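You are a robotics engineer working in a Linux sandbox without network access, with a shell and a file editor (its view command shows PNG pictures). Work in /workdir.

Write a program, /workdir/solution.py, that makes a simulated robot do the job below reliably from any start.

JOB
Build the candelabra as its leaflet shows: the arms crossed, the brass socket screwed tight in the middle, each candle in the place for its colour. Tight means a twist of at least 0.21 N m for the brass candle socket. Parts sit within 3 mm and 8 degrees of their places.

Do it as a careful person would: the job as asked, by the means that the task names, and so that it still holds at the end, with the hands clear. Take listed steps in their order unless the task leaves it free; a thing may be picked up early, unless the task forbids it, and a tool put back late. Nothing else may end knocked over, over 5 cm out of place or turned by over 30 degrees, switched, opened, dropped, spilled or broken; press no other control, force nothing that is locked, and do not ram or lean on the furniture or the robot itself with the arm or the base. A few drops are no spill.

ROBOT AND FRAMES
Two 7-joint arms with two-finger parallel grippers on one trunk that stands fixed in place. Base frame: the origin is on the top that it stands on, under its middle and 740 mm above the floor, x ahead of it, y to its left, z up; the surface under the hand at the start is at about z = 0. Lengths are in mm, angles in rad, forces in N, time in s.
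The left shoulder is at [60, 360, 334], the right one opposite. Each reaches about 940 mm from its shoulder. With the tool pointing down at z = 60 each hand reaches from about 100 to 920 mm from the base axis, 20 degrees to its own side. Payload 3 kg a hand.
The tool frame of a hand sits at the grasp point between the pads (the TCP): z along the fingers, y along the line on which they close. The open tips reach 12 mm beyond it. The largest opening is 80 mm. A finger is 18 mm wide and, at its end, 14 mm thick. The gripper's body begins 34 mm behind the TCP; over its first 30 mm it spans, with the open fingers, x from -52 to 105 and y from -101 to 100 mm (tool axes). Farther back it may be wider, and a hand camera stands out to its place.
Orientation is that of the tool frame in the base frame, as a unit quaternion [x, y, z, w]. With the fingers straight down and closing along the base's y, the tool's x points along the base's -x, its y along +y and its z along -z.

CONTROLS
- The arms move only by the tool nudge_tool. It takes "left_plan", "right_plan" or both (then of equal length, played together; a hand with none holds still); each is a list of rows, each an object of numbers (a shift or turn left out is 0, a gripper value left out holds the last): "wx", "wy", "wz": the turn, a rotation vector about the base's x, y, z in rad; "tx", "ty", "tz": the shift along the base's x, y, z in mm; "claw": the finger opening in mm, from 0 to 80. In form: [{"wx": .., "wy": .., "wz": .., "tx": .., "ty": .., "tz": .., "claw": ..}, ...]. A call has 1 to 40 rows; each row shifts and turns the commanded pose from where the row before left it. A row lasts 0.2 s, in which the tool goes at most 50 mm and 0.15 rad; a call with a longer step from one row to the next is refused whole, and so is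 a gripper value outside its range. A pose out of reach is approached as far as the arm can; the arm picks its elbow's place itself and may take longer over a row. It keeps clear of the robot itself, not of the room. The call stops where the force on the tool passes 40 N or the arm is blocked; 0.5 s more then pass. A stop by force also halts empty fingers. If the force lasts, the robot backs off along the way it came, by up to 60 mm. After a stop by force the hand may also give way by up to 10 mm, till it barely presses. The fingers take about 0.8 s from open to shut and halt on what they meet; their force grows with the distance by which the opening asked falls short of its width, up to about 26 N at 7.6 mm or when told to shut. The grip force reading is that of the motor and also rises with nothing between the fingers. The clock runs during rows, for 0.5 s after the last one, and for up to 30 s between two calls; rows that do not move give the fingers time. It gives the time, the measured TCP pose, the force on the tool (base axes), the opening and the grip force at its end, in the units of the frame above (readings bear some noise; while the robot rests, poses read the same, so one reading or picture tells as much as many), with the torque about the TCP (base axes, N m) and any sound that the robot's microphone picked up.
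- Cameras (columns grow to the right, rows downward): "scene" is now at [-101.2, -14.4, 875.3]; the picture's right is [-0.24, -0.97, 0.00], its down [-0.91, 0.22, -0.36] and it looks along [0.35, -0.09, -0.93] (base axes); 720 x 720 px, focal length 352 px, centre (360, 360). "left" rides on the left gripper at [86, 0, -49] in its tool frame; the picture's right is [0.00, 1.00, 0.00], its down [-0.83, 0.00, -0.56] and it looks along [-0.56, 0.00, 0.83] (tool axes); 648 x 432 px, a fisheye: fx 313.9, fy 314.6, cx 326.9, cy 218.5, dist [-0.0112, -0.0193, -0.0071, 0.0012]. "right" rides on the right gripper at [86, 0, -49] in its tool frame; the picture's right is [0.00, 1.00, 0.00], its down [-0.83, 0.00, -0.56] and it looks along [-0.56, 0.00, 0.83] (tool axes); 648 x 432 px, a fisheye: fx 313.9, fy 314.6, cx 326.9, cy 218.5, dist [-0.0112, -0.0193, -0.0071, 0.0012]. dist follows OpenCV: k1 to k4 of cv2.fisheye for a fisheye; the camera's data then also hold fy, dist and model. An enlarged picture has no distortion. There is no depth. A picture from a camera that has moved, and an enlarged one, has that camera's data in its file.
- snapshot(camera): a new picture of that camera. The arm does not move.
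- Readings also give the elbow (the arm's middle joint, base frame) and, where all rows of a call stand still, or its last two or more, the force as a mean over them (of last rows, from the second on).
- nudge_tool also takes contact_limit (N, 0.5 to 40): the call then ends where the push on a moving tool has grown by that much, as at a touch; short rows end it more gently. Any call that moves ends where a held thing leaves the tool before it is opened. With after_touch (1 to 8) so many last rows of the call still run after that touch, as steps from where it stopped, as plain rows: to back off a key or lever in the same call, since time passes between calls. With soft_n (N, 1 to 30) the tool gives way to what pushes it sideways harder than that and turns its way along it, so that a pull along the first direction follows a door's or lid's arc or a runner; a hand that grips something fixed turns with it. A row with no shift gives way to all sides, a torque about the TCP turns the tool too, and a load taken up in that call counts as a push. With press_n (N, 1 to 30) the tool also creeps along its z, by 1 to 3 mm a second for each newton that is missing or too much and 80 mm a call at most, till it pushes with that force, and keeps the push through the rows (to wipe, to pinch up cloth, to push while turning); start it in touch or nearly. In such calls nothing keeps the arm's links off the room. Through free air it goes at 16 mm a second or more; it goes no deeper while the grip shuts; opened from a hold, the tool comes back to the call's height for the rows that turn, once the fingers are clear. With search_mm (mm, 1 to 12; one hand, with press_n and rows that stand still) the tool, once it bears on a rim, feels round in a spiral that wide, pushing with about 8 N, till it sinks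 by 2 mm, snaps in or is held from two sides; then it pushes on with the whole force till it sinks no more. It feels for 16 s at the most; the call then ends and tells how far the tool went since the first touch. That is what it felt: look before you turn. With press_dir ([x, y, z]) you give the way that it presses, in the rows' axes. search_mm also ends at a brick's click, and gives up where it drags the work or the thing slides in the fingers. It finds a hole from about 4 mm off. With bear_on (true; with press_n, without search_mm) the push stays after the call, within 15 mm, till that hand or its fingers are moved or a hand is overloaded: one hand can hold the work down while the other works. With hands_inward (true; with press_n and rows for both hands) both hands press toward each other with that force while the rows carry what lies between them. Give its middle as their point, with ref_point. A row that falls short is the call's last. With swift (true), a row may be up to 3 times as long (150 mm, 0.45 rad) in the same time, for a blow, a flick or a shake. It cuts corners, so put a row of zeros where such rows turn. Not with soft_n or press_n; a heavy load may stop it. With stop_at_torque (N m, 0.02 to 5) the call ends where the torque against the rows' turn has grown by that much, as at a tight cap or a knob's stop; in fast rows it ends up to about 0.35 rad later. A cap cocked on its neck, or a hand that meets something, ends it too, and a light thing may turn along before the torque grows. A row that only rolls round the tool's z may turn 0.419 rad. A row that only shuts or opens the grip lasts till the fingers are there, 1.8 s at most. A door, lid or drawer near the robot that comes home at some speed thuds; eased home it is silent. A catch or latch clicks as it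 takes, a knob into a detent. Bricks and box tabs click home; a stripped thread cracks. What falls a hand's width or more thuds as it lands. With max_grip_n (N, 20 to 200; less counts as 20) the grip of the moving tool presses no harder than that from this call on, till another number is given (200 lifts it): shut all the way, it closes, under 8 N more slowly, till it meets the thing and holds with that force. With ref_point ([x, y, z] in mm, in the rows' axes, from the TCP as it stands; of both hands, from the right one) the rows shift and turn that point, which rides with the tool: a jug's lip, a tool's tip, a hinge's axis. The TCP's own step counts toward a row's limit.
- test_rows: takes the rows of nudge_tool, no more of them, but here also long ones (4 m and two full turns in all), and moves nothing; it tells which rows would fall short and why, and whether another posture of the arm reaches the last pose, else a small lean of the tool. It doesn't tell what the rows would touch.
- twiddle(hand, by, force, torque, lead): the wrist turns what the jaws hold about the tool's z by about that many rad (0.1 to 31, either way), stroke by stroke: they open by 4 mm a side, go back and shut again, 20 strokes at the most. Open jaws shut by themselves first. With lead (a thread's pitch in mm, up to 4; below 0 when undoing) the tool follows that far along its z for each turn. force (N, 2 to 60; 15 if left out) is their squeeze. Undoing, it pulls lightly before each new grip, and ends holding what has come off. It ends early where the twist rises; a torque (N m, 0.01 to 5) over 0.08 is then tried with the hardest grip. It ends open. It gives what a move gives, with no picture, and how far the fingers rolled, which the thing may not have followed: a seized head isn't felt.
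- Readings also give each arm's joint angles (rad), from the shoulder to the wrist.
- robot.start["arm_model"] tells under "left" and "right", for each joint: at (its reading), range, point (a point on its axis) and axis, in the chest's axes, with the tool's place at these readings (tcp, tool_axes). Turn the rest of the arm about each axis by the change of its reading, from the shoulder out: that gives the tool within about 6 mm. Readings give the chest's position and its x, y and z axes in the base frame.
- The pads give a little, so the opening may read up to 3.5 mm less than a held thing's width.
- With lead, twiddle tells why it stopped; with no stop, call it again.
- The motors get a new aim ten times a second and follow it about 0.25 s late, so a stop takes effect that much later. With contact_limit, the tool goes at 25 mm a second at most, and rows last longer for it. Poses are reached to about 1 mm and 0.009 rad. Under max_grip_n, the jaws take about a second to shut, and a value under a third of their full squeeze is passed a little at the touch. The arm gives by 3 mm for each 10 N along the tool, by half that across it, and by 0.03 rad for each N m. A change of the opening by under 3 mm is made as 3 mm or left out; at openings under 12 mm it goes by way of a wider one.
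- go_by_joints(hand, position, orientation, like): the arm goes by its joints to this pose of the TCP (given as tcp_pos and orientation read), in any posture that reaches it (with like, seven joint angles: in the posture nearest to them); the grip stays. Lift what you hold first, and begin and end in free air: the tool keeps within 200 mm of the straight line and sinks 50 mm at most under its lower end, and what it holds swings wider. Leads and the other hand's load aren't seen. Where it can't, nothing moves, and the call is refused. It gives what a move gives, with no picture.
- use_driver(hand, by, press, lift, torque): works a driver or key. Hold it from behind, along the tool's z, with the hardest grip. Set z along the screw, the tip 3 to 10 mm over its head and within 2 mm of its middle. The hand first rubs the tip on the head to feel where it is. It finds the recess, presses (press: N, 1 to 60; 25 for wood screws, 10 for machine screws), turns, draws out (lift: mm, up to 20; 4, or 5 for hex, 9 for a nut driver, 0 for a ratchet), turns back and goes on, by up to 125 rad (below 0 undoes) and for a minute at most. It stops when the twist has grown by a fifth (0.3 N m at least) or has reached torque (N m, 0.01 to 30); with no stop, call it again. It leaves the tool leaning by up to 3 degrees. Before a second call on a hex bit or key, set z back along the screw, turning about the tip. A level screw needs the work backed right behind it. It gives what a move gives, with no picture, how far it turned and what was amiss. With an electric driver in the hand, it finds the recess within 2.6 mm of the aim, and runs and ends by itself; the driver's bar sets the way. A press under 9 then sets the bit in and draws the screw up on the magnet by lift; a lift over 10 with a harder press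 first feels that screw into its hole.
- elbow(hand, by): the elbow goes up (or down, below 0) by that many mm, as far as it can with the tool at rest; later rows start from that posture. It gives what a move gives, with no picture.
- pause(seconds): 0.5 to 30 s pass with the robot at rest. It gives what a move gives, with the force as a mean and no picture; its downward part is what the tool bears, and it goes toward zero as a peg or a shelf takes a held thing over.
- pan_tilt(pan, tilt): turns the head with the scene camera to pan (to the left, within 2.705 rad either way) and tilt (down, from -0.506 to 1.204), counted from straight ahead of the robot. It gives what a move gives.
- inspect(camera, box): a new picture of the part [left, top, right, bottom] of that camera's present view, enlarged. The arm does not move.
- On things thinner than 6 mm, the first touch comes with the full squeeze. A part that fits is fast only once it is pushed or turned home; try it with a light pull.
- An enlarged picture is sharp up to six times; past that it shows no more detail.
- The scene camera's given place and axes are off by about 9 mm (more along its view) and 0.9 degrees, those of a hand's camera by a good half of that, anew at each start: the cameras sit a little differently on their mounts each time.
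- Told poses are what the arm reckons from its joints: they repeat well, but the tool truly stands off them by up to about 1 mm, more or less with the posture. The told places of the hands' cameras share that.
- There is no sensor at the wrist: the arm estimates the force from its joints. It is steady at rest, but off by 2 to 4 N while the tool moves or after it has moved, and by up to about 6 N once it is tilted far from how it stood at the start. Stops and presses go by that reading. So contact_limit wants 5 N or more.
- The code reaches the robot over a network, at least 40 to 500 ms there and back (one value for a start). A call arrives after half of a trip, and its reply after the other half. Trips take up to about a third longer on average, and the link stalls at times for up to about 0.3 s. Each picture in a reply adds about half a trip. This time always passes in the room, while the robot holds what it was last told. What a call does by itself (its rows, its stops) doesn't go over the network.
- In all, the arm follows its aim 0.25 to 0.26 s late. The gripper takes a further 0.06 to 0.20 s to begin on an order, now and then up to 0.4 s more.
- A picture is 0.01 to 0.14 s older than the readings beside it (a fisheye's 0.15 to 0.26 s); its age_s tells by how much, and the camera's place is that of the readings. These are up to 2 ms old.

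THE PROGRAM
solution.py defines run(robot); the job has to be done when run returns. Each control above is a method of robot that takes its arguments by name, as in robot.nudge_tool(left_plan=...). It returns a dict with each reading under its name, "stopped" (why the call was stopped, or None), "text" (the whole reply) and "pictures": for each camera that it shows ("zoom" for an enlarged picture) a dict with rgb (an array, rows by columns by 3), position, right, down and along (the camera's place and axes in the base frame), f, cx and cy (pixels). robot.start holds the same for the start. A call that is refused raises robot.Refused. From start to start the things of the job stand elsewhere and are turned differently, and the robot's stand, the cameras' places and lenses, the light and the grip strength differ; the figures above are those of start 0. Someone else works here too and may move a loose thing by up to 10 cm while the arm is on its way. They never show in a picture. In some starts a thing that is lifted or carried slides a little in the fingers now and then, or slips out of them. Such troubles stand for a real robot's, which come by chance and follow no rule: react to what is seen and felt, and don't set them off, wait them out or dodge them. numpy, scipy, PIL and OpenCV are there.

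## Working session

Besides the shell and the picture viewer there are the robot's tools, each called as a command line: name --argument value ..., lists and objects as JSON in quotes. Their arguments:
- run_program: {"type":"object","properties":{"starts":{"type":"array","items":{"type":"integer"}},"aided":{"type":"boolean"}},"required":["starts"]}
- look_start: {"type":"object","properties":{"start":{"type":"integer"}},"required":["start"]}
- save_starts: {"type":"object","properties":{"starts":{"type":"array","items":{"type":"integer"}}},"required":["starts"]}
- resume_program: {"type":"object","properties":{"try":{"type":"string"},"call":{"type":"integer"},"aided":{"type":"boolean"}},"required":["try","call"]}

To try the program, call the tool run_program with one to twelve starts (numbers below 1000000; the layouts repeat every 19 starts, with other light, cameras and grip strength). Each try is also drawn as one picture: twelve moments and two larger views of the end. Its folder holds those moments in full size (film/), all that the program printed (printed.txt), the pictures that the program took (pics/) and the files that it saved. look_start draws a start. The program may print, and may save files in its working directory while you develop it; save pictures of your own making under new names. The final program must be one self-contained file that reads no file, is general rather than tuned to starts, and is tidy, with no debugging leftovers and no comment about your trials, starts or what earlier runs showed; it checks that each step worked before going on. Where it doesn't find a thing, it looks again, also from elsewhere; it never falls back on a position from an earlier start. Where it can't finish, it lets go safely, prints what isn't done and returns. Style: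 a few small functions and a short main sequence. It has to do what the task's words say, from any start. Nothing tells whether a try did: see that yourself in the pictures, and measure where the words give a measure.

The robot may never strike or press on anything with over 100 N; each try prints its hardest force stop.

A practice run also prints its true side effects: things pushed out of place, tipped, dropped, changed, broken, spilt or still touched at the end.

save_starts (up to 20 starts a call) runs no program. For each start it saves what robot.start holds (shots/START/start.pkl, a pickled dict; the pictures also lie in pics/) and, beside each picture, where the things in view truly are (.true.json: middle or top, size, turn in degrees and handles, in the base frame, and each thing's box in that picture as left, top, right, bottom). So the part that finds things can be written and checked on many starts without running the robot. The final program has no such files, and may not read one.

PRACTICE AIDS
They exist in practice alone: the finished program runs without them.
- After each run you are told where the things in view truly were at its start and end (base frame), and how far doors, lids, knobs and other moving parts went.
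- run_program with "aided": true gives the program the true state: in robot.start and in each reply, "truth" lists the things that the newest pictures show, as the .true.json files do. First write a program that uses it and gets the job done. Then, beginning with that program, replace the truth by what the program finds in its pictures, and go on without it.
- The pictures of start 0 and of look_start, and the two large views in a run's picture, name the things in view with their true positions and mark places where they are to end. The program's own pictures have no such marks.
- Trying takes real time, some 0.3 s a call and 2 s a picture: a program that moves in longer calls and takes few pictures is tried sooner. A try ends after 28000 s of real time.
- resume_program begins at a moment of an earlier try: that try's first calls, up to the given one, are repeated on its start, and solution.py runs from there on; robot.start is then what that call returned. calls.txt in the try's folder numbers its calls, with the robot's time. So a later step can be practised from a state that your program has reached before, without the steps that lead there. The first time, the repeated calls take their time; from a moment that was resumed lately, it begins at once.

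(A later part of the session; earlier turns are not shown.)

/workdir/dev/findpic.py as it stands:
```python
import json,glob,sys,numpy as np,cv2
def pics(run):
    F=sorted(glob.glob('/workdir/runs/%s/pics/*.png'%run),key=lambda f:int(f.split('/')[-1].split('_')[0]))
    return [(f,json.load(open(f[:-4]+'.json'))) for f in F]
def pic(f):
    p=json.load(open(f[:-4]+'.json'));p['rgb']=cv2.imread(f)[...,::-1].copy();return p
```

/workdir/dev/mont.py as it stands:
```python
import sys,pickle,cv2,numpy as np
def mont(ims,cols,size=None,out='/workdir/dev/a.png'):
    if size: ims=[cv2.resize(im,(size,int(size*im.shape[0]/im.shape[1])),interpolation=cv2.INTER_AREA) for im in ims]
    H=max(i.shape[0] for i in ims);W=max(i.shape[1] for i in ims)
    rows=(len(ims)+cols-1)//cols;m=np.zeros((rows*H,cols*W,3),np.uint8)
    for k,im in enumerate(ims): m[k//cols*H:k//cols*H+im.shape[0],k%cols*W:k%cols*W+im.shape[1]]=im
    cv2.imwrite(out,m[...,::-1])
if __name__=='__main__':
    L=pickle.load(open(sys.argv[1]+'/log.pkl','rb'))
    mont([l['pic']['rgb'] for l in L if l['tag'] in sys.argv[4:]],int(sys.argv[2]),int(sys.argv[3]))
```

run_program --starts '[224,225,226,227,228,229,230]'

```text
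start 224: the program ran to its end; ended at 1219 s after 959 calls; force stops 0; side effects: none; picture: runs/034_start224/film.png
truly, at the start (base frame, mm): candelabra foot middle [298.0, 47.0, 67.0], turned -84.0 degrees; long wooden bead middle [525.0, 247.0, 17.0], turned -120.0 degrees; long candle arm middle [264.0, 249.0, 13.0], turned -91.0 degrees; round wooden bead middle [185.0, 417.0, 13.0], turned -91.0 degrees; short candle arm middle [312.0, 310.0, 13.0], turned -90.0 degrees; brass collar middle [520.0, 382.0, 6.0], turned -56.0 degrees; drip pan middle [416.0, -84.0, 5.0], turned 146.0 degrees; drip pan middle [440.0, 40.0, 5.0], turned -147.0 degrees; silver candle socket middle [186.0, 62.0, 20.0], turned -151.0 degrees; drip pan middle [165.0, -36.0, 5.0], turned -20.0 degrees; silver candle socket middle [377.0, -187.0, 20.0], turned 161.0 degrees; drip pan middle [420.0, -426.0, 5.0], turned 113.0 degrees; silver candle socket middle [283.0, -229.0, 20.0], turned -25.0 degrees; drip pan middle [141.0, -253.0, 5.0], turned -103.0 degrees; silver candle socket middle [206.0, -297.0, 20.0], turned -22.0 degrees; red dinner candle middle [425.0, 287.0, 50.0], turned -80.0 degrees
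truly, at the end (base frame, mm): candelabra foot middle [298.0, 47.0, 67.0], turned -84.0 degrees; long wooden bead middle [297.0, 46.0, 47.0], turned -69.0 degrees; long candle arm middle [298.0, 47.0, 76.0], turned -176.0 degrees; round wooden bead middle [298.0, 47.0, 86.0], turned -56.0 degrees; short candle arm middle [297.0, 47.0, 111.0], turned -87.0 degrees; brass collar middle [298.0, 47.0, 114.0], turned -108.0 degrees; drip pan middle [397.0, 55.0, 77.0], turned 120.0 degrees; drip pan middle [297.0, 47.0, 124.0], turned -160.0 degrees; silver candle socket middle [300.0, -21.0, 131.0], turned 91.0 degrees; drip pan middle [300.0, -21.0, 112.0], turned 28.0 degrees; silver candle socket middle [198.0, 40.0, 96.0], turned -166.0 degrees; drip pan middle [199.0, 40.0, 77.0], turned 118.0 degrees; silver candle socket middle [398.0, 55.0, 96.0], turned -37.0 degrees; drip pan middle [295.0, 115.0, 112.0], turned 50.0 degrees; silver candle socket middle [295.0, 115.0, 131.0], turned 71.0 degrees; red dinner candle middle [298.0, 47.0, 186.0], turned -70.0 degrees
Setback: the long arm slipped out of the fingers
Setback: the round bead is not where it was

start 225: the program ran to its end; ended at 1121 s after 849 calls; force stops 0; side effects: none; picture: runs/034_start225/film.png
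truly, at the start (base frame, mm): candelabra foot middle [231.0, 9.0, 67.0], turned 124.0 degrees; long wooden bead middle [285.0, 154.0, 17.0], turned -66.0 degrees; long candle arm middle [485.0, 61.0, 13.0], turned -158.0 degrees; round wooden bead middle [233.0, 153.0, 13.0], turned -8.0 degrees; short candle arm middle [358.0, 308.0, 13.0], turned -92.0 degrees; brass collar middle [210.0, 305.0, 6.0], turned -156.0 degrees; drip pan middle [308.0, -167.0, 5.0], turned -35.0 degrees; drip pan middle [168.0, -206.0, 5.0], turned -52.0 degrees; silver candle socket middle [542.0, -48.0, 20.0], turned 89.0 degrees; drip pan middle [335.0, -503.0, 5.0], turned -37.0 degrees; silver candle socket middle [396.0, -254.0, 20.0], turned 41.0 degrees; drip pan middle [409.0, -67.0, 5.0], turned -19.0 degrees; silver candle socket middle [413.0, -317.0, 20.0], turned -122.0 degrees; drip pan middle [224.0, -409.0, 5.0], turned 51.0 degrees; silver candle socket middle [464.0, -409.0, 20.0], turned 6.0 degrees; red dinner candle middle [450.0, 250.0, 50.0], turned -90.0 degrees
truly, at the end (base frame, mm): candelabra foot middle [233.0, 8.0, 67.0], turned 121.0 degrees; long wooden bead middle [233.0, 8.0, 47.0], turned -22.0 degrees; long candle arm middle [233.0, 8.0, 76.0], turned -60.0 degrees; round wooden bead middle [233.0, 8.0, 86.0], turned -70.0 degrees; short candle arm middle [233.0, 7.0, 111.0], turned 28.0 degrees; brass collar middle [233.0, 7.0, 114.0], turned 139.0 degrees; drip pan middle [284.0, -79.0, 77.0], turned -51.0 degrees; drip pan middle [173.0, -26.0, 112.0], turned -76.0 degrees; silver candle socket middle [183.0, 94.0, 96.0], turned -164.0 degrees; drip pan middle [183.0, 93.0, 77.0], turned -156.0 degrees; silver candle socket middle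 [173.0, -25.0, 131.0], turned -20.0 degrees; drip pan middle [234.0, 8.0, 124.0], turned -13.0 degrees; silver candle socket middle [293.0, 40.0, 131.0], turned -62.0 degrees; drip pan middle [293.0, 39.0, 112.0], turned -26.0 degrees; silver candle socket middle [284.0, -79.0, 96.0], turned 110.0 degrees; red dinner candle middle [233.0, 7.0, 186.0], turned -106.0 degrees

start 226: the program ran to its end; ended at 2275 s after 1340 calls; force stops 0; side effects: none; picture: runs/034_start226/film.png
truly, at the start (base frame, mm): candelabra foot middle [155.0, -66.0, 67.0], turned -87.0 degrees; long wooden bead middle [167.0, 247.0, 17.0], turned 114.0 degrees; long candle arm middle [66.0, 122.0, 13.0], turned -180.0 degrees; round wooden bead middle [187.0, 184.0, 13.0], turned -28.0 degrees; short candle arm middle [401.0, 417.0, 13.0], turned 158.0 degrees; brass collar middle [353.0, 19.0, 6.0], turned 89.0 degrees; drip pan middle [251.0, -374.0, 5.0], turned 27.0 degrees; drip pan middle [255.0, -457.0, 5.0], turned -87.0 degrees; silver candle socket middle [232.0, -163.0, 20.0], turned -117.0 degrees; drip pan middle [197.0, -291.0, 5.0], turned 146.0 degrees; silver candle socket middle [346.0, -265.0, 20.0], turned -62.0 degrees; drip pan middle [173.0, -207.0, 5.0], turned 177.0 degrees; silver candle socket middle [286.0, -218.0, 20.0], turned -162.0 degrees; drip pan middle [349.0, -129.0, 5.0], turned 66.0 degrees; silver candle socket middle [346.0, -376.0, 20.0], turned -115.0 degrees; red dinner candle middle [394.0, 226.0, 50.0], turned -54.0 degrees
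truly, at the end (base frame, mm): candelabra foot middle [252.0, 99.0, 67.0], turned -60.0 degrees; long wooden bead middle [252.0, 99.0, 47.0], turned -38.0 degrees; long candle arm middle [252.0, 99.0, 76.0], turned -61.0 degrees; round wooden bead middle [252.0, 99.0, 86.0], turned 28.0 degrees; short candle arm middle [252.0, 100.0, 111.0], turned -150.0 degrees; brass collar middle [252.0, 100.0, 114.0], turned 140.0 degrees; drip pan middle [310.0, 134.0, 112.0], turned 76.0 degrees; drip pan middle [193.0, 65.0, 112.0], turned 33.0 degrees; silver candle socket middle [203.0, 187.0, 96.0], turned 47.0 degrees; drip pan middle [301.0, 12.0, 77.0], turned 119.0 degrees; silver candle socket middle [193.0, 65.0, 131.0], turned -155.0 degrees; drip pan middle [252.0, 100.0, 124.0], turned -52.0 degrees; silver candle socket middle [301.0, 12.0, 96.0], turned -33.0 degrees; drip pan middle [203.0, 187.0, 77.0], turned 133.0 degrees; silver candle socket middle [310.0, 134.0, 131.0], turned -24.0 degrees; red dinner candle middle [252.0, 100.0, 186.0], turned -61.0 degrees
Setback: the drip pan slipped out of the fingers
Setback: the right arm did not get through
Setback: the drip pan slipped out of the fingers
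Setback: the drip pan is not where it was
Setback: the silver socket slipped out of the fingers

start 227: the program ran to its end; ended at 1119 s after 820 calls; force stops 0; side effects: none; picture: runs/034_start227/film.png
truly, at the start (base frame, mm): candelabra foot middle [437.0, -110.0, 67.0], turned 91.0 degrees; long wooden bead middle [511.0, 78.0, 17.0], turned -72.0 degrees; long candle arm middle [113.0, -46.0, 13.0], turned -100.0 degrees; round wooden bead middle [589.0, -124.0, 13.0], turned -105.0 degrees; short candle arm middle [170.0, 216.0, 13.0], turned 1.0 degrees; brass collar middle [533.0, 318.0, 6.0], turned 124.0 degrees; drip pan middle [245.0, -183.0, 5.0], turned -76.0 degrees; silver candle socket middle [337.0, -122.0, 20.0], turned 132.0 degrees; drip pan middle [269.0, -489.0, 5.0], turned -32.0 degrees; silver candle socket middle [413.0, -415.0, 20.0], turned 13.0 degrees; drip pan middle [370.0, -557.0, 5.0], turned -138.0 degrees; silver candle socket middle [461.0, -457.0, 20.0], turned 178.0 degrees; drip pan middle [412.0, -255.0, 5.0], turned -157.0 degrees; silver candle socket middle [282.0, -634.0, 20.0], turned -2.0 degrees; red dinner candle middle [387.0, 144.0, 50.0], turned -98.0 degrees; cream dinner candle middle [401.0, 235.0, 50.0], turned -98.0 degrees
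truly, at the end (base frame, mm): candelabra foot middle [437.0, -111.0, 67.0], turned 91.0 degrees; long wooden bead middle [438.0, -111.0, 47.0], turned -118.0 degrees; long candle arm middle [438.0, -111.0, 76.0], turned -89.0 degrees; round wooden bead middle [437.0, -110.0, 86.0], turned 28.0 degrees; short candle arm middle [437.0, -111.0, 111.0], turned -179.0 degrees; brass collar middle [437.0, -111.0, 114.0], turned 121.0 degrees; drip pan middle [438.0, -211.0, 77.0], turned -134.0 degrees; drip pan middle [438.0, -111.0, 124.0], turned -33.0 degrees; silver candle socket middle [437.0, -11.0, 96.0], turned 163.0 degrees; drip pan middle [505.0, -110.0, 112.0], turned 165.0 degrees; silver candle socket middle [369.0, -112.0, 131.0], turned 43.0 degrees; drip pan middle [370.0, -112.0, 112.0], turned 58.0 degrees; silver candle socket middle [438.0, -211.0, 96.0], turned -107.0 degrees; drip pan middle [437.0, -11.0, 77.0], turned -171.0 degrees; silver candle socket middle [505.0, -110.0, 131.0], turned 58.0 degrees; red dinner candle middle [437.0, -111.0, 186.0], turned -122.0 degrees

start 228: the program ran to its end; ended at 1402 s after 1071 calls; force stops 0; side effects: none; picture: runs/034_start228/film.png
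truly, at the start (base frame, mm): candelabra foot middle [366.0, -228.0, 67.0], turned -71.0 degrees; long wooden bead middle [294.0, 277.0, 17.0], turned -40.0 degrees; long candle arm middle [254.0, 0.0, 13.0], turned -6.0 degrees; round wooden bead middle [251.0, -154.0, 13.0], turned 72.0 degrees; short candle arm middle [567.0, 180.0, 13.0], turned -128.0 degrees; brass collar middle [514.0, -45.0, 6.0], turned -167.0 degrees; drip pan middle [179.0, -148.0, 5.0], turned 23.0 degrees; drip pan middle [204.0, -335.0, 5.0], turned 81.0 degrees; silver candle socket middle [576.0, -142.0, 20.0], turned 11.0 degrees; drip pan middle [285.0, -600.0, 5.0], turned 72.0 degrees; silver candle socket middle [429.0, -392.0, 20.0], turned -42.0 degrees; silver candle socket middle [331.0, -403.0, 20.0], turned 121.0 degrees; drip pan middle [177.0, -228.0, 5.0], turned -89.0 degrees; silver candle socket middle [220.0, -441.0, 20.0], turned 13.0 degrees; red dinner candle middle [452.0, 149.0, 50.0], turned -97.0 degrees; cream dinner candle middle [464.0, 241.0, 50.0], turned -97.0 degrees
truly, at the end (base frame, mm): candelabra foot middle [366.0, -229.0, 67.0], turned -72.0 degrees; long wooden bead middle [365.0, -229.0, 47.0], turned 171.0 degrees; long candle arm middle [365.0, -229.0, 76.0], turned -73.0 degrees; round wooden bead middle [366.0, -229.0, 86.0], turned 42.0 degrees; short candle arm middle [365.0, -229.0, 111.0], turned -161.0 degrees; brass collar middle [366.0, -229.0, 114.0], turned 133.0 degrees; drip pan middle [365.0, -230.0, 124.0], turned 21.0 degrees; drip pan middle [336.0, -133.0, 77.0], turned 87.0 degrees; silver candle socket middle [395.0, -324.0, 96.0], turned 27.0 degrees; drip pan middle [301.0, -251.0, 112.0], turned 129.0 degrees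; silver candle socket middle [430.0, -207.0, 131.0], turned -8.0 degrees; drip pan middle [395.0, -324.0, 77.0], turned -159.0 degrees; silver candle socket middle [301.0, -251.0, 131.0], turned -144.0 degrees; drip pan middle [430.0, -207.0, 112.0], turned 51.0 degrees; silver candle socket middle [336.0, -133.0, 96.0], turned 75.0 degrees; red dinner candle middle [366.0, -229.0, 186.0], turned -89.0 degrees
Setback: the drip pan slipped out of the fingers
Setback: the drip pan slipped out of the fingers
Setback: the drip pan slipped out of the fingers

start 229: the program ran to its end; ended at 1193 s after 925 calls; force stops 0; side effects: none; picture: runs/034_start229/film.png
truly, at the start (base frame, mm): candelabra foot middle [407.0, 101.0, 67.0], turned 93.0 degrees; long wooden bead middle [133.0, 183.0, 17.0], turned -16.0 degrees; long candle arm middle [179.0, 511.0, 13.0], turned 127.0 degrees; round wooden bead middle [354.0, 332.0, 13.0], turned -71.0 degrees; short candle arm middle [302.0, 474.0, 13.0], turned 95.0 degrees; brass collar middle [278.0, 296.0, 6.0], turned -131.0 degrees; drip pan middle [278.0, 65.0, 5.0], turned -89.0 degrees; drip pan middle [385.0, -33.0, 5.0], turned -79.0 degrees; silver candle socket middle [245.0, 241.0, 20.0], turned -89.0 degrees; drip pan middle [77.0, 74.0, 5.0], turned -98.0 degrees; silver candle socket middle [340.0, -98.0, 20.0], turned 57.0 degrees; drip pan middle [171.0, 60.0, 5.0], turned 158.0 degrees; silver candle socket middle [145.0, -118.0, 20.0], turned -47.0 degrees; drip pan middle [285.0, -172.0, 5.0], turned -156.0 degrees; silver candle socket middle [267.0, -255.0, 20.0], turned -140.0 degrees; red dinner candle middle [420.0, 511.0, 50.0], turned -93.0 degrees
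truly, at the end (base frame, mm): candelabra foot middle [407.0, 102.0, 67.0], turned 93.0 degrees; long wooden bead middle [407.0, 102.0, 47.0], turned -57.0 degrees; long candle arm middle [407.0, 102.0, 76.0], turned 4.0 degrees; round wooden bead middle [407.0, 102.0, 86.0], turned 170.0 degrees; short candle arm middle [407.0, 102.0, 111.0], turned -87.0 degrees; brass collar middle [407.0, 103.0, 114.0], turned -130.0 degrees; drip pan middle [506.0, 108.0, 77.0], turned -55.0 degrees; drip pan middle [410.0, 34.0, 112.0], turned -61.0 degrees; silver candle socket middle [307.0, 96.0, 96.0], turned -100.0 degrees; drip pan middle [403.0, 171.0, 112.0], turned -65.0 degrees; silver candle socket middle [507.0, 108.0, 96.0], turned 75.0 degrees; drip pan middle [407.0, 103.0, 124.0], turned 83.0 degrees; silver candle socket middle [410.0, 34.0, 131.0], turned 1.0 degrees; drip pan middle [307.0, 96.0, 77.0], turned -77.0 degrees; silver candle socket middle [403.0, 170.0, 131.0], turned -124.0 degrees; red dinner candle middle [406.0, 102.0, 186.0], turned 167.0 degrees
Setback: the left arm did not get through

start 230: the program ran to its end; ended at 1227 s after 914 calls; force stops 0; side effects: none; picture: runs/034_start230/film.png
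truly, at the start (base frame, mm): candelabra foot middle [361.0, 15.0, 67.0], turned -72.0 degrees; long wooden bead middle [320.0, 259.0, 17.0], turned 73.0 degrees; long candle arm middle [220.0, 166.0, 13.0], turned -70.0 degrees; round wooden bead middle [471.0, 466.0, 13.0], turned 156.0 degrees; short candle arm middle [574.0, 236.0, 13.0], turned -101.0 degrees; brass collar middle [178.0, 452.0, 6.0], turned 11.0 degrees; drip pan middle [337.0, 183.0, 5.0], turned 59.0 degrees; drip pan middle [372.0, -367.0, 5.0], turned 177.0 degrees; silver candle socket middle [544.0, 60.0, 20.0], turned -82.0 degrees; drip pan middle [76.0, -180.0, 5.0], turned 46.0 degrees; silver candle socket middle [297.0, -170.0, 20.0], turned -38.0 degrees; drip pan middle [160.0, 1.0, 5.0], turned -96.0 degrees; silver candle socket middle [279.0, -250.0, 20.0], turned 140.0 degrees; drip pan middle [155.0, -91.0, 5.0], turned -85.0 degrees; silver candle socket middle [291.0, -304.0, 20.0], turned 171.0 degrees; red dinner candle middle [440.0, 250.0, 50.0], turned -83.0 degrees
truly, at the end (base frame, mm): candelabra foot middle [362.0, 16.0, 67.0], turned -73.0 degrees; long wooden bead middle [361.0, 15.0, 47.0], turned 75.0 degrees; long candle arm middle [361.0, 16.0, 76.0], turned -72.0 degrees; round wooden bead middle [362.0, 16.0, 86.0], turned 82.0 degrees; short candle arm middle [361.0, 16.0, 111.0], turned -163.0 degrees; brass collar middle [361.0, 16.0, 114.0], turned 112.0 degrees; drip pan middle [362.0, 16.0, 124.0], turned 45.0 degrees; drip pan middle [296.0, -4.0, 112.0], turned -32.0 degrees; silver candle socket middle [426.0, 35.0, 131.0], turned -126.0 degrees; drip pan middle [426.0, 35.0, 112.0], turned -163.0 degrees; silver candle socket middle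 [330.0, 111.0, 96.0], turned -50.0 degrees; drip pan middle [393.0, -80.0, 77.0], turned -142.0 degrees; silver candle socket middle [393.0, -80.0, 96.0], turned -171.0 degrees; drip pan middle [330.0, 110.0, 77.0], turned 5.0 degrees; silver candle socket middle [296.0, -3.0, 131.0], turned 173.0 degrees; red dinner candle middle [361.0, 16.0, 186.0], turned -103.0 degrees
Setback: the drip pan slipped out of the fingers
Setback: the orange candle slipped out of the fingers
```

```bash
cd /workdir && cat dev/ends.py && python dev/ends.py 034 224 225 226 227 && cp dev/a.png dev/a1.png && python dev/ends.py 034 228 229 230 && cp dev/a.png dev/a2.png; for k in 224 225 226 227 228 229 230; do echo "== $k"; cat runs/034_start$k/printed.txt; done; grep -n -i "foot" solution.py | head -60
```

```text
import sys,glob,cv2,numpy as np
from mont import mont
from findpic import pics
ims=[]
for k in sys.argv[2:]:
    run='%s_start%s'%(sys.argv[1],k);im=cv2.imread(sorted(glob.glob('/workdir/runs/%s/film/11_*'%run))[0])
    b,g,r=im.astype(float).transpose(2,0,1);m=((r>1.9*g)&(r>1.9*b)&(r>70)).astype(np.float32);m[:130]=0;m[310:]=0;m[:,:190]=0;m[:,450:]=0
    y,x=np.unravel_index(cv2.GaussianBlur(m,(0,0),9).argmax(),m.shape)
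    a=cv2.resize(im[y-38:y+42,x-40:x+40],(390,390),interpolation=cv2.INTER_CUBIC);cv2.putText(a,k,(5,28),0,1,(0,255,255),2)
    ims+=[a[...,::-1],cv2.resize(cv2.imread(pics(run)[-1][0]),(390,390),interpolation=cv2.INTER_AREA)[...,::-1]]
mont(ims,4)
== 224
Setback: the long arm slipped out of the fingers
Setback: the round bead is not where it was
== 225
== 226
Setback: the drip pan slipped out of the fingers
Setback: the right arm did not get through
Setback: the drip pan slipped out of the fingers
Setback: the drip pan is not where it was
Setback: the silver socket slipped out of the fingers
== 227
== 228
Setback: the drip pan slipped out of the fingers
Setback: the drip pan slipped out of the fingers
Setback: the drip pan slipped out of the fingers
== 229
Setback: the left arm did not get through
== 230
Setback: the drip pan slipped out of the fingers
Setback: the orange candle slipped out of the fingers
728:    """A part's place in the frame of the foot, and the peg or cup that takes it."""
756:FOOT = Kind('foot', Compound((BASE, 0), (STEM, 0)),
774:    rolls = [(0, 0)] + [(np.pi / 2, kind.width / 2)] * (kind not in (FOOT, RACK))
784:        drop = max(FOOT.height - z - kind.grip - palm, 0)
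785:        steps.append(Seat(kind, place, FOOT.shape, z, FOOT.height - z, drop, 5 * (kind is BRASS_SOCKET)))
795:KINDS = list(dict.fromkeys([FOOT, RACK] + [seat.kind for seat in STEPS]))
821:    def foot(self):
822:        return next((part for part in self.parts if part.kind is FOOT), None)
824:    def put_foot(self, frame):
825:        """Notes where the foot stands, with all that is seated on it."""
826:        change = upright(frame[:3, 3] * (1, 1, 0), yaw_of(frame)) @ inv(self.foot.frame)
831:        """Notes where a seat is found: its arm turns on the stem, and the foot moves by the rest."""
833:            stem = pose(self.foot.frame[:3, 3])
838:        self.put_foot(shifted(self.foot.frame, at - self.place(seat)[:3, 3]))
841:        return [part for part in self.parts if part.seat or part.kind is FOOT]
849:        return (arm.frame @ inv(seat.arm.place) if arm else self.foot.frame) @ seat.place
855:        needed = Counter([FOOT, RACK] + [seat.kind for seat in STEPS])
971:    if kind is FOOT:
1102:def finished(foot, seats=STEPS):
1103:    """The balls of the candelabra on a foot."""
1104:    return np.vstack([placed(foot, FOOT.balls)] + [placed(foot @ seat.place, seat.kind.balls) for seat in seats])
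1110:    return part.lies() or pick_cost(cell, part, [0], hands, finished(cell.foot.frame, seats)) > 4
1113:def rehearse(cell, foot):
1114:    """How hard it is to reach the empty seats, and the candles in the rack, with the foot in this pose."""
1117:    if clearance(finished(foot), imagined.things()) < 12:
1119:    imagined.parts.append(Part(FOOT, foot))
1131:        return np.array([np.r_[(rolled(cell.foot.frame, -angle) @ seat.place)[:3, 3] + 15 * UP, 28] for seat in STEPS[7:11]])
1141:        return rehearse(cell, rolled(cell.foot.frame, -angle)) + angle + 0.1 * max(75 - room(angle), 0)
1154:    merit = np.minimum(gaps.min(1) - size, 40) + np.minimum(gaps[:, tall].min(1), 220 if part is cell.foot else 130) / 2
1190:    obstacles = np.vstack([cell.things(*cell.built()) if part is cell.foot else cell.things(part)]
1191:                          + [finished(cell.foot.frame, STEPS[:4])] * (part is not cell.foot))
1247:def squared_up(foot, view):
1248:    """Turns the foot's frame till the edges of the stem's square top run along its axes."""
1255:    return max((rolled(foot, yaw) for yaw in np.arange(-0.3, 0.3, 0.005)), key=sharpness)
1341:    on_stem = seat.peg is FOOT.shape
1421:    """Grips the socket and bears down on it, so that the foot stays put."""
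1506:        cell.put_foot(rolled(cell.foot.frame, angle))
1511:        track_foot(cell)
1526:    if part is cell.foot:
1527:        cell.put_foot(move.goal)
1539:    if cell.held() or part is cell.foot:
1663:            yaws = np.arange(0, np.pi, 5 / kind.length()) if kind.keyed and kind is not FOOT else [0]
1684:def fit_foot(shape, frame, view, reach=35, step=1.5):
1685:    """Finds the foot near a frame, with a camera that may sit well off its told place."""
1704:            frame, seen = fit_foot(BASE, next(frames), view) if kind is FOOT else fit(
1782:def track_foot(cell):
1783:    """Finds the foot anew near where it stood."""
1784:    foot = cell.foot
1785:    for hand in vantages(cell, cell.ready_first(), lambda hand: [foot.frame[:3, 3]]):
1786:        frame, seen = fit_foot(SKIRT, foot.frame, hand.look(foot.frame[:3, 3], 190), 115, 2.2)
1788:            cell.site_ready = cell.site_ready and norm((frame - foot.frame)[:2, 3]) < 6
1789:            return cell.put_foot(frame)
1790:    raise Setback('could not find the foot')
1795:    foot = cell.foot
1796:    for hand in islice(lookouts(cell, foot.middle()), 6):
1797:        view = hand.look(carry(foot.frame, (0, 0, 125)), 18)
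1798:        frame, seen = measure(STEM, foot.frame, view, (2.8, 2.8, 0), (1, 1, 0.5, 0, 0, 0.1), np.arange(-0.8, 0.8, 0.1))
1800:            return cell.put_foot(squared_up(frame, view))
1801:    raise Setback('could not tell how the foot is turned')
1805:    """Measures how a seated arm with its load is turned; the foot turns with the long one. Tells whether it was seen."""
```

View /workdir/dev/a1.png

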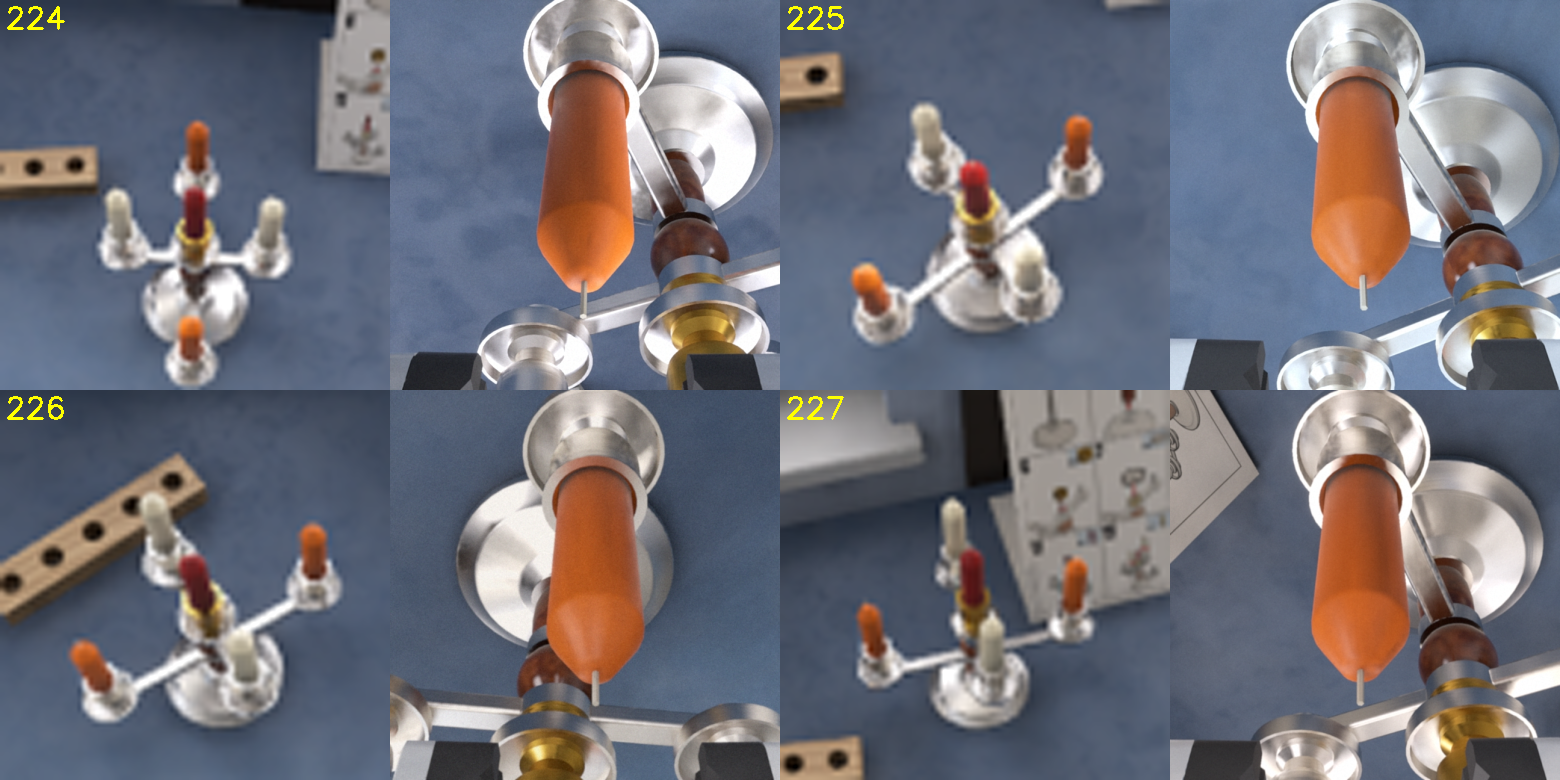

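View /workdir/dev/a2.png

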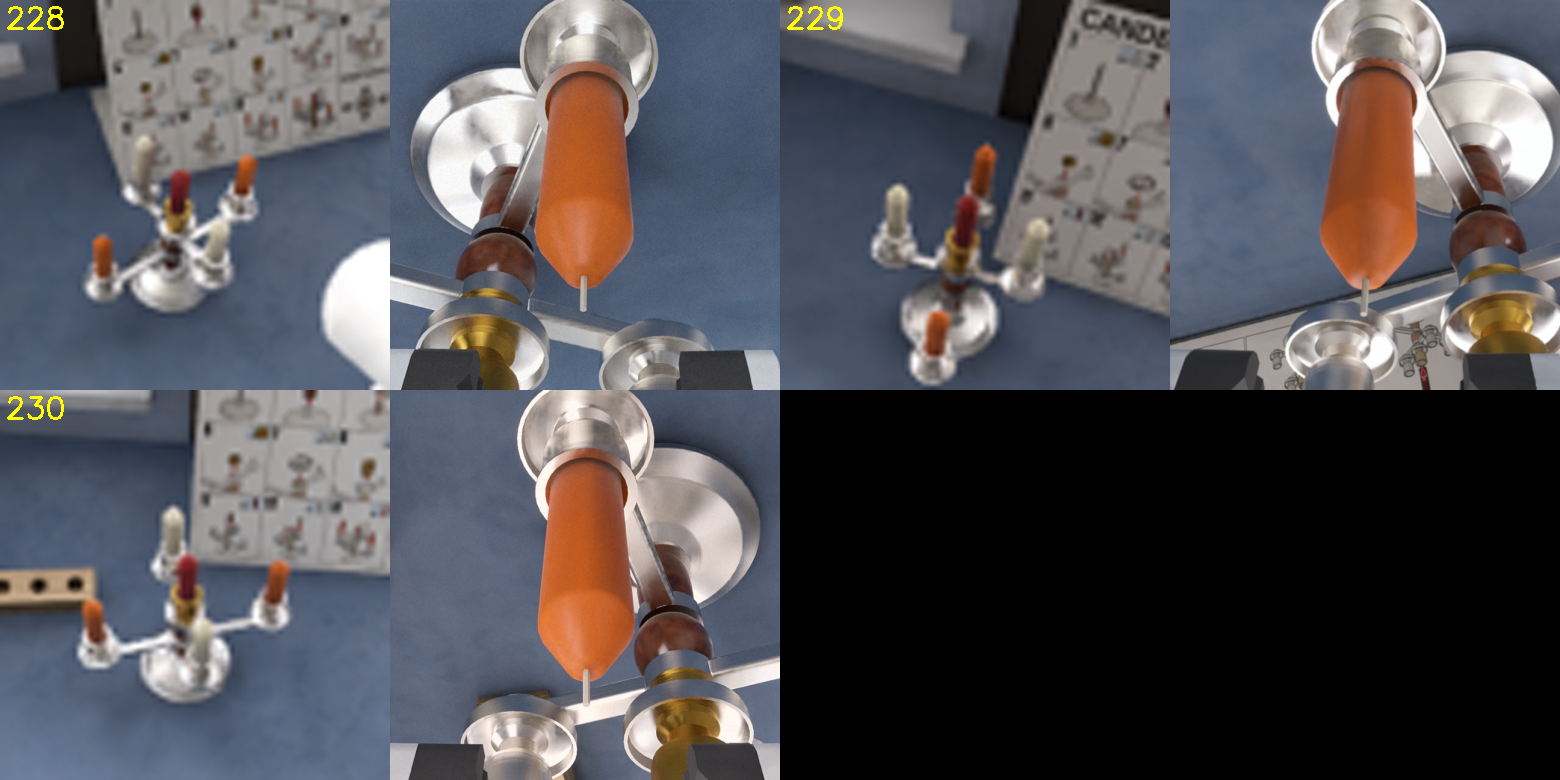

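```bash
cd /workdir && sed -n 1415,1545p solution.py && sed -n 1900,2024p solution.py
```

```text
    hand.glide(raised(hand.aim, seat.entry - seat.drop + 30), 15, rest=2)
    if not sits(cell, part, seat, seat.thread, hand):
        raise Setback('the %s is not in its place' % part.kind.name)


def bear_on(hand):
    """Grips the socket and bears down on it, so that the foot stays put."""
    grip(hand, BRASS_SOCKET, BRASS_SOCKET.width)
    hand.glide(raised(hand.aim, -4))


def stroke(hand, angle):
    """Turns the socket by an angle. Tells whether it went the whole way."""
    bear_on(hand)
    through = hand.glide(raised(rolled(hand.aim, angle), angle * LEAD / (2 * np.pi)), 12, stop_at_torque=TWIST)
    hand.jaws(BRASS_SOCKET.width + 12)
    return through


def tighten(hand):
    """Turns the socket in small steps till it resists. Gives its twist: the drop in torque as the fingers open."""
    bear_on(hand)
    slack = hand.torque[2]
    for _ in range(14):
        hand.glide(rolled(hand.aim, -0.05))
        if hand.torque[2] - slack > TWIST + 0.04:
            break
    strained = hand.torque[2]
    hand.jaws(BRASS_SOCKET.width + 12)
    return strained - hand.torque[2]


def screw(cell, seat):
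    """Screws the socket down till it is measured to be tight."""
    socket = cell.seated(seat)
    move = plan_stroke(cell, socket, lambda angle: 8 / angle)
    if not move:
        raise Setback('no way to turn the brass socket')
    hand, angle = move.hand, difference(socket.frame, move.goal)[5]
    approach(cell, move)
    start, turned = raised(hand.aim, (cell.place(seat) - socket.frame)[2, 3] + 3), 0
    while turned < 45:
        hand.glide(start)
        turned -= angle
        if not stroke(hand, angle) or turned > 30:
            hand.glide(start)
            if tighten(hand) > TWIST:
                hand.glide(raised(hand.aim, 40), 15, rest=2)
                if sits(cell, socket, seat, 0, hand):
                    return
                break
    raise Setback('the brass socket is not down and tight')


def slide(cell, move, opening):
    """Slides a part over the table with the fingers this far open, and forgets it: it may have turned or rolled."""
    approach(cell, move)
    move.hand.jaws(opening)
    if move.hand.gap < 4:
        move.hand.jaws(move.part.opening())
        raise Setback('the fingers missed the ' + move.part.kind.name)
    move.hand.glide(raised(move.goal @ move.grasp, 1), 5, contact_limit=15)
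    move.hand.jaws(move.part.opening())
    move.hand.lift()
    cell.parts.remove(move.part)


def topple(cell, part):
    """Pushes over an arm or a pan that rests on its edge, with a finger against its top face."""
    tools = [around((*part.middle()[:2], 29), *choice) for choice in product(yaw_of(part.frame) + ALONG, TILTS)]
    move = plan_sliding(cell, part, tools, [shifted(part.frame, -42 * unit(part.frame[:3, 2] * (1, 1, 0)))])
    if move:
        slide(cell, move, part.opening())
    return bool(move)


def tow(cell, part):
    """Pulls a part out of a corner."""
    move = plan_towing(cell, part)
    if move:
        slide(cell, move, part.opening() * part.hooks())
    return bool(move)


def swivel(cell, part):
    """Takes most of the candelabra's weight and turns it so that it no longer overhangs a part."""
    move = plan_swivelling(cell, part)
    if move:
        angle = difference(move.part.frame, move.goal)[5]
        approach(cell, move)
        grip(move.hand, BRASS_SOCKET, BRASS_SOCKET.width)
        cell.put_foot(rolled(cell.foot.frame, angle))
        move.hand.glide(raised(move.hand.aim, 4))
        move.hand.glide(rolled(move.hand.aim, angle), 6)
        move.hand.jaws(BRASS_SOCKET.width + 12)
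        move.hand.lift()
        track_foot(cell)
        orient(cell)
    return bool(move)


def relocate(cell, part, suits):
    """Carries a part to a free spot. One that is left to fall over there is forgotten."""
    move = plan_setting_aside(cell, part, suits)
    if not move:
        return False
    hand, tool, inverted = move.hand, move.goal @ move.grasp, part.lies() and not part.on_side()
    take(cell, move)
    travel(cell, hand, move.put, raised(tool, HOVER))
    hand.glide(raised(tool, 12))
    hand.probe(13, 2.5, 8)
    if part is cell.foot:
        cell.put_foot(move.goal)
    let_go(hand)
    part.frame = move.goal if lean_of(move.goal) > 1 else upright(move.goal[:3, 3] * (1, 1, 0), yaw_of(move.goal))
    part.vetted = not part.lies()
    if inverted:
        cell.parts.remove(part)
    hand.lift()
    return True


def free(cell, part, suits):
    """Carries, tows or topples a part, whichever is safer where it is. Tells whether there was a way."""
    if cell.held() or part is cell.foot:
        return relocate(cell, part, suits)
    if part.kind in (*ARMS, PAN) and part.on_side():
        return topple(cell, part) or tow(cell, part)
    if pick_cost(cell, part, TILTS, cell.hands) > 5:
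        return tow(cell, part) or relocate(cell, part, suits)
    return relocate(cell, part, suits) or tow(cell, part)
    for attempt in range(12):
        try:
            if attempt:
                recover(cell)
            return step(cell, *arguments)
        except cell.troubles as setback:
            print('Setback:', setback)
    raise Setback('gave up after twelve tries')


def prepare(cell):
    rise(cell)
    persist(cell, find_leaflet)
    persist(cell, survey, [FOOT])
    for hand in reversed(cell.hands):
        persist(cell, calibrate, hand)
    persist(cell, find_leaflet)


def choose_site(cell):
    """Chooses the way of the long arm; a foot that stands too cramped is first moved."""
    for limit in (4, 6, np.inf):
        choices = [rolled(cell.foot.frame, yaw) for yaw in (0, np.pi / 2)]
        costs = [rehearse(cell, foot) for foot in choices]
        if min(costs) < limit:
            return cell.put_foot(choices[np.argmin(costs)])
        set_aside(cell, cell.foot, lambda foot: rehearse(cell, foot) < 3)
        survey(cell, KINDS)
        orient(cell)
    raise Setback('no room for the candelabra')


def clear_for(cell, part, hands):
    """Moves a part toward where one of the hands can take it straight from above. Tells whether anything was moved."""
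    moved = set_aside(cell, part, lambda frame: not hemmed_in(cell, Part(part.kind, frame), hands))
    survey(cell, KINDS)
    return moved


def make_room(cell):
    """Settles where the candelabra is to grow, and moves the parts that it would hem in."""
    if not cell.site_ready:
        if not cell.seated(STEPS[1]):
            choose_site(cell)
        for part in cell.parts:
            part.vetted = False
        cell.site_ready = True
    for _ in range(60):
        doubtful = [part for kind in KINDS[2:] for part in cell.loose(kind) if not part.vetted]
        if not doubtful or cell.held():
            return
        doubtful[0].vetted = True
        if hemmed_in(cell, doubtful[0], cell.hands):
            clear_for(cell, doubtful[0], cell.hands)


def dislodge(cell):
    """Takes something unknown that lies on the table or a known part to a free spot, where it may come to rest in a known way."""
    for stray in [stand_in(cell, points) for points in lumps(cell)]:
        if not cell.held() and min(clearance(stray.balls(), balls) for balls in [TABLE, *map(Part.balls, cell.parts)]) < 20:
            cell.parts.append(stray)
            return set_aside(cell, stray)


def take_stock(cell, seat):
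    """Finds all the parts. One that is not found may have dropped into its seat, or lean on something."""
    if not cell.site_ready:
        orient(cell)
    try:
        survey(cell, KINDS)
    except Setback:
        part = Part(seat.kind, cell.place(seat))
        if cell.missing() != [seat.kind] or not sits(cell, part, seat, seat.thread):
            dislodge(cell)
            raise
        cell.parts.append(part)


def fill(cell, seat):
    """Puts a part in its seat; one that lies or stands awkwardly is first stood on a free spot."""
    take_stock(cell, seat)
    if cell.seated(seat):
        return
    make_room(cell)
    for _ in range(6):
        move = plan_seating(cell, seat)
        if move:
            take(cell, move)
            return put_on(cell, move, seat)
        hands = [hand for hand in cell.hands if seat_cost(cell, hand, seat) < np.inf]
        spares = np.roll([cell.held()] if cell.held() else cell.loose(seat.kind), cell.setbacks)
        if not hands or not any(clear_for(cell, part, hands) for part in spares):
            break
    raise Setback('no way to bring the %s to its place' % seat.kind.name)


def withdraw(cell):
    """Puts down what is still held and takes the hands away."""
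    for hand in cell.ready_first():
        hand.lift()
        put_down(cell)
        park(cell, hand)


def build(cell, seat):
    """Does one step of the leaflet."""
    persist(cell, fill, seat)
    if seat.thread:
        persist(cell, screw, seat)
        persist(cell, orient)


def run(robot):
    cell, open_steps = Cell(robot), list(STEPS)
    try:
        prepare(cell)
        for seat in STEPS:
            build(cell, seat)
            open_steps.remove(seat)
    except cell.troubles as setback:
        print('Not done (%s):' % setback, ', '.join(seat.kind.name for seat in open_steps))
    try:
        withdraw(cell)
    except cell.troubles as setback:
        print('The hands are not parked:', setback)
```

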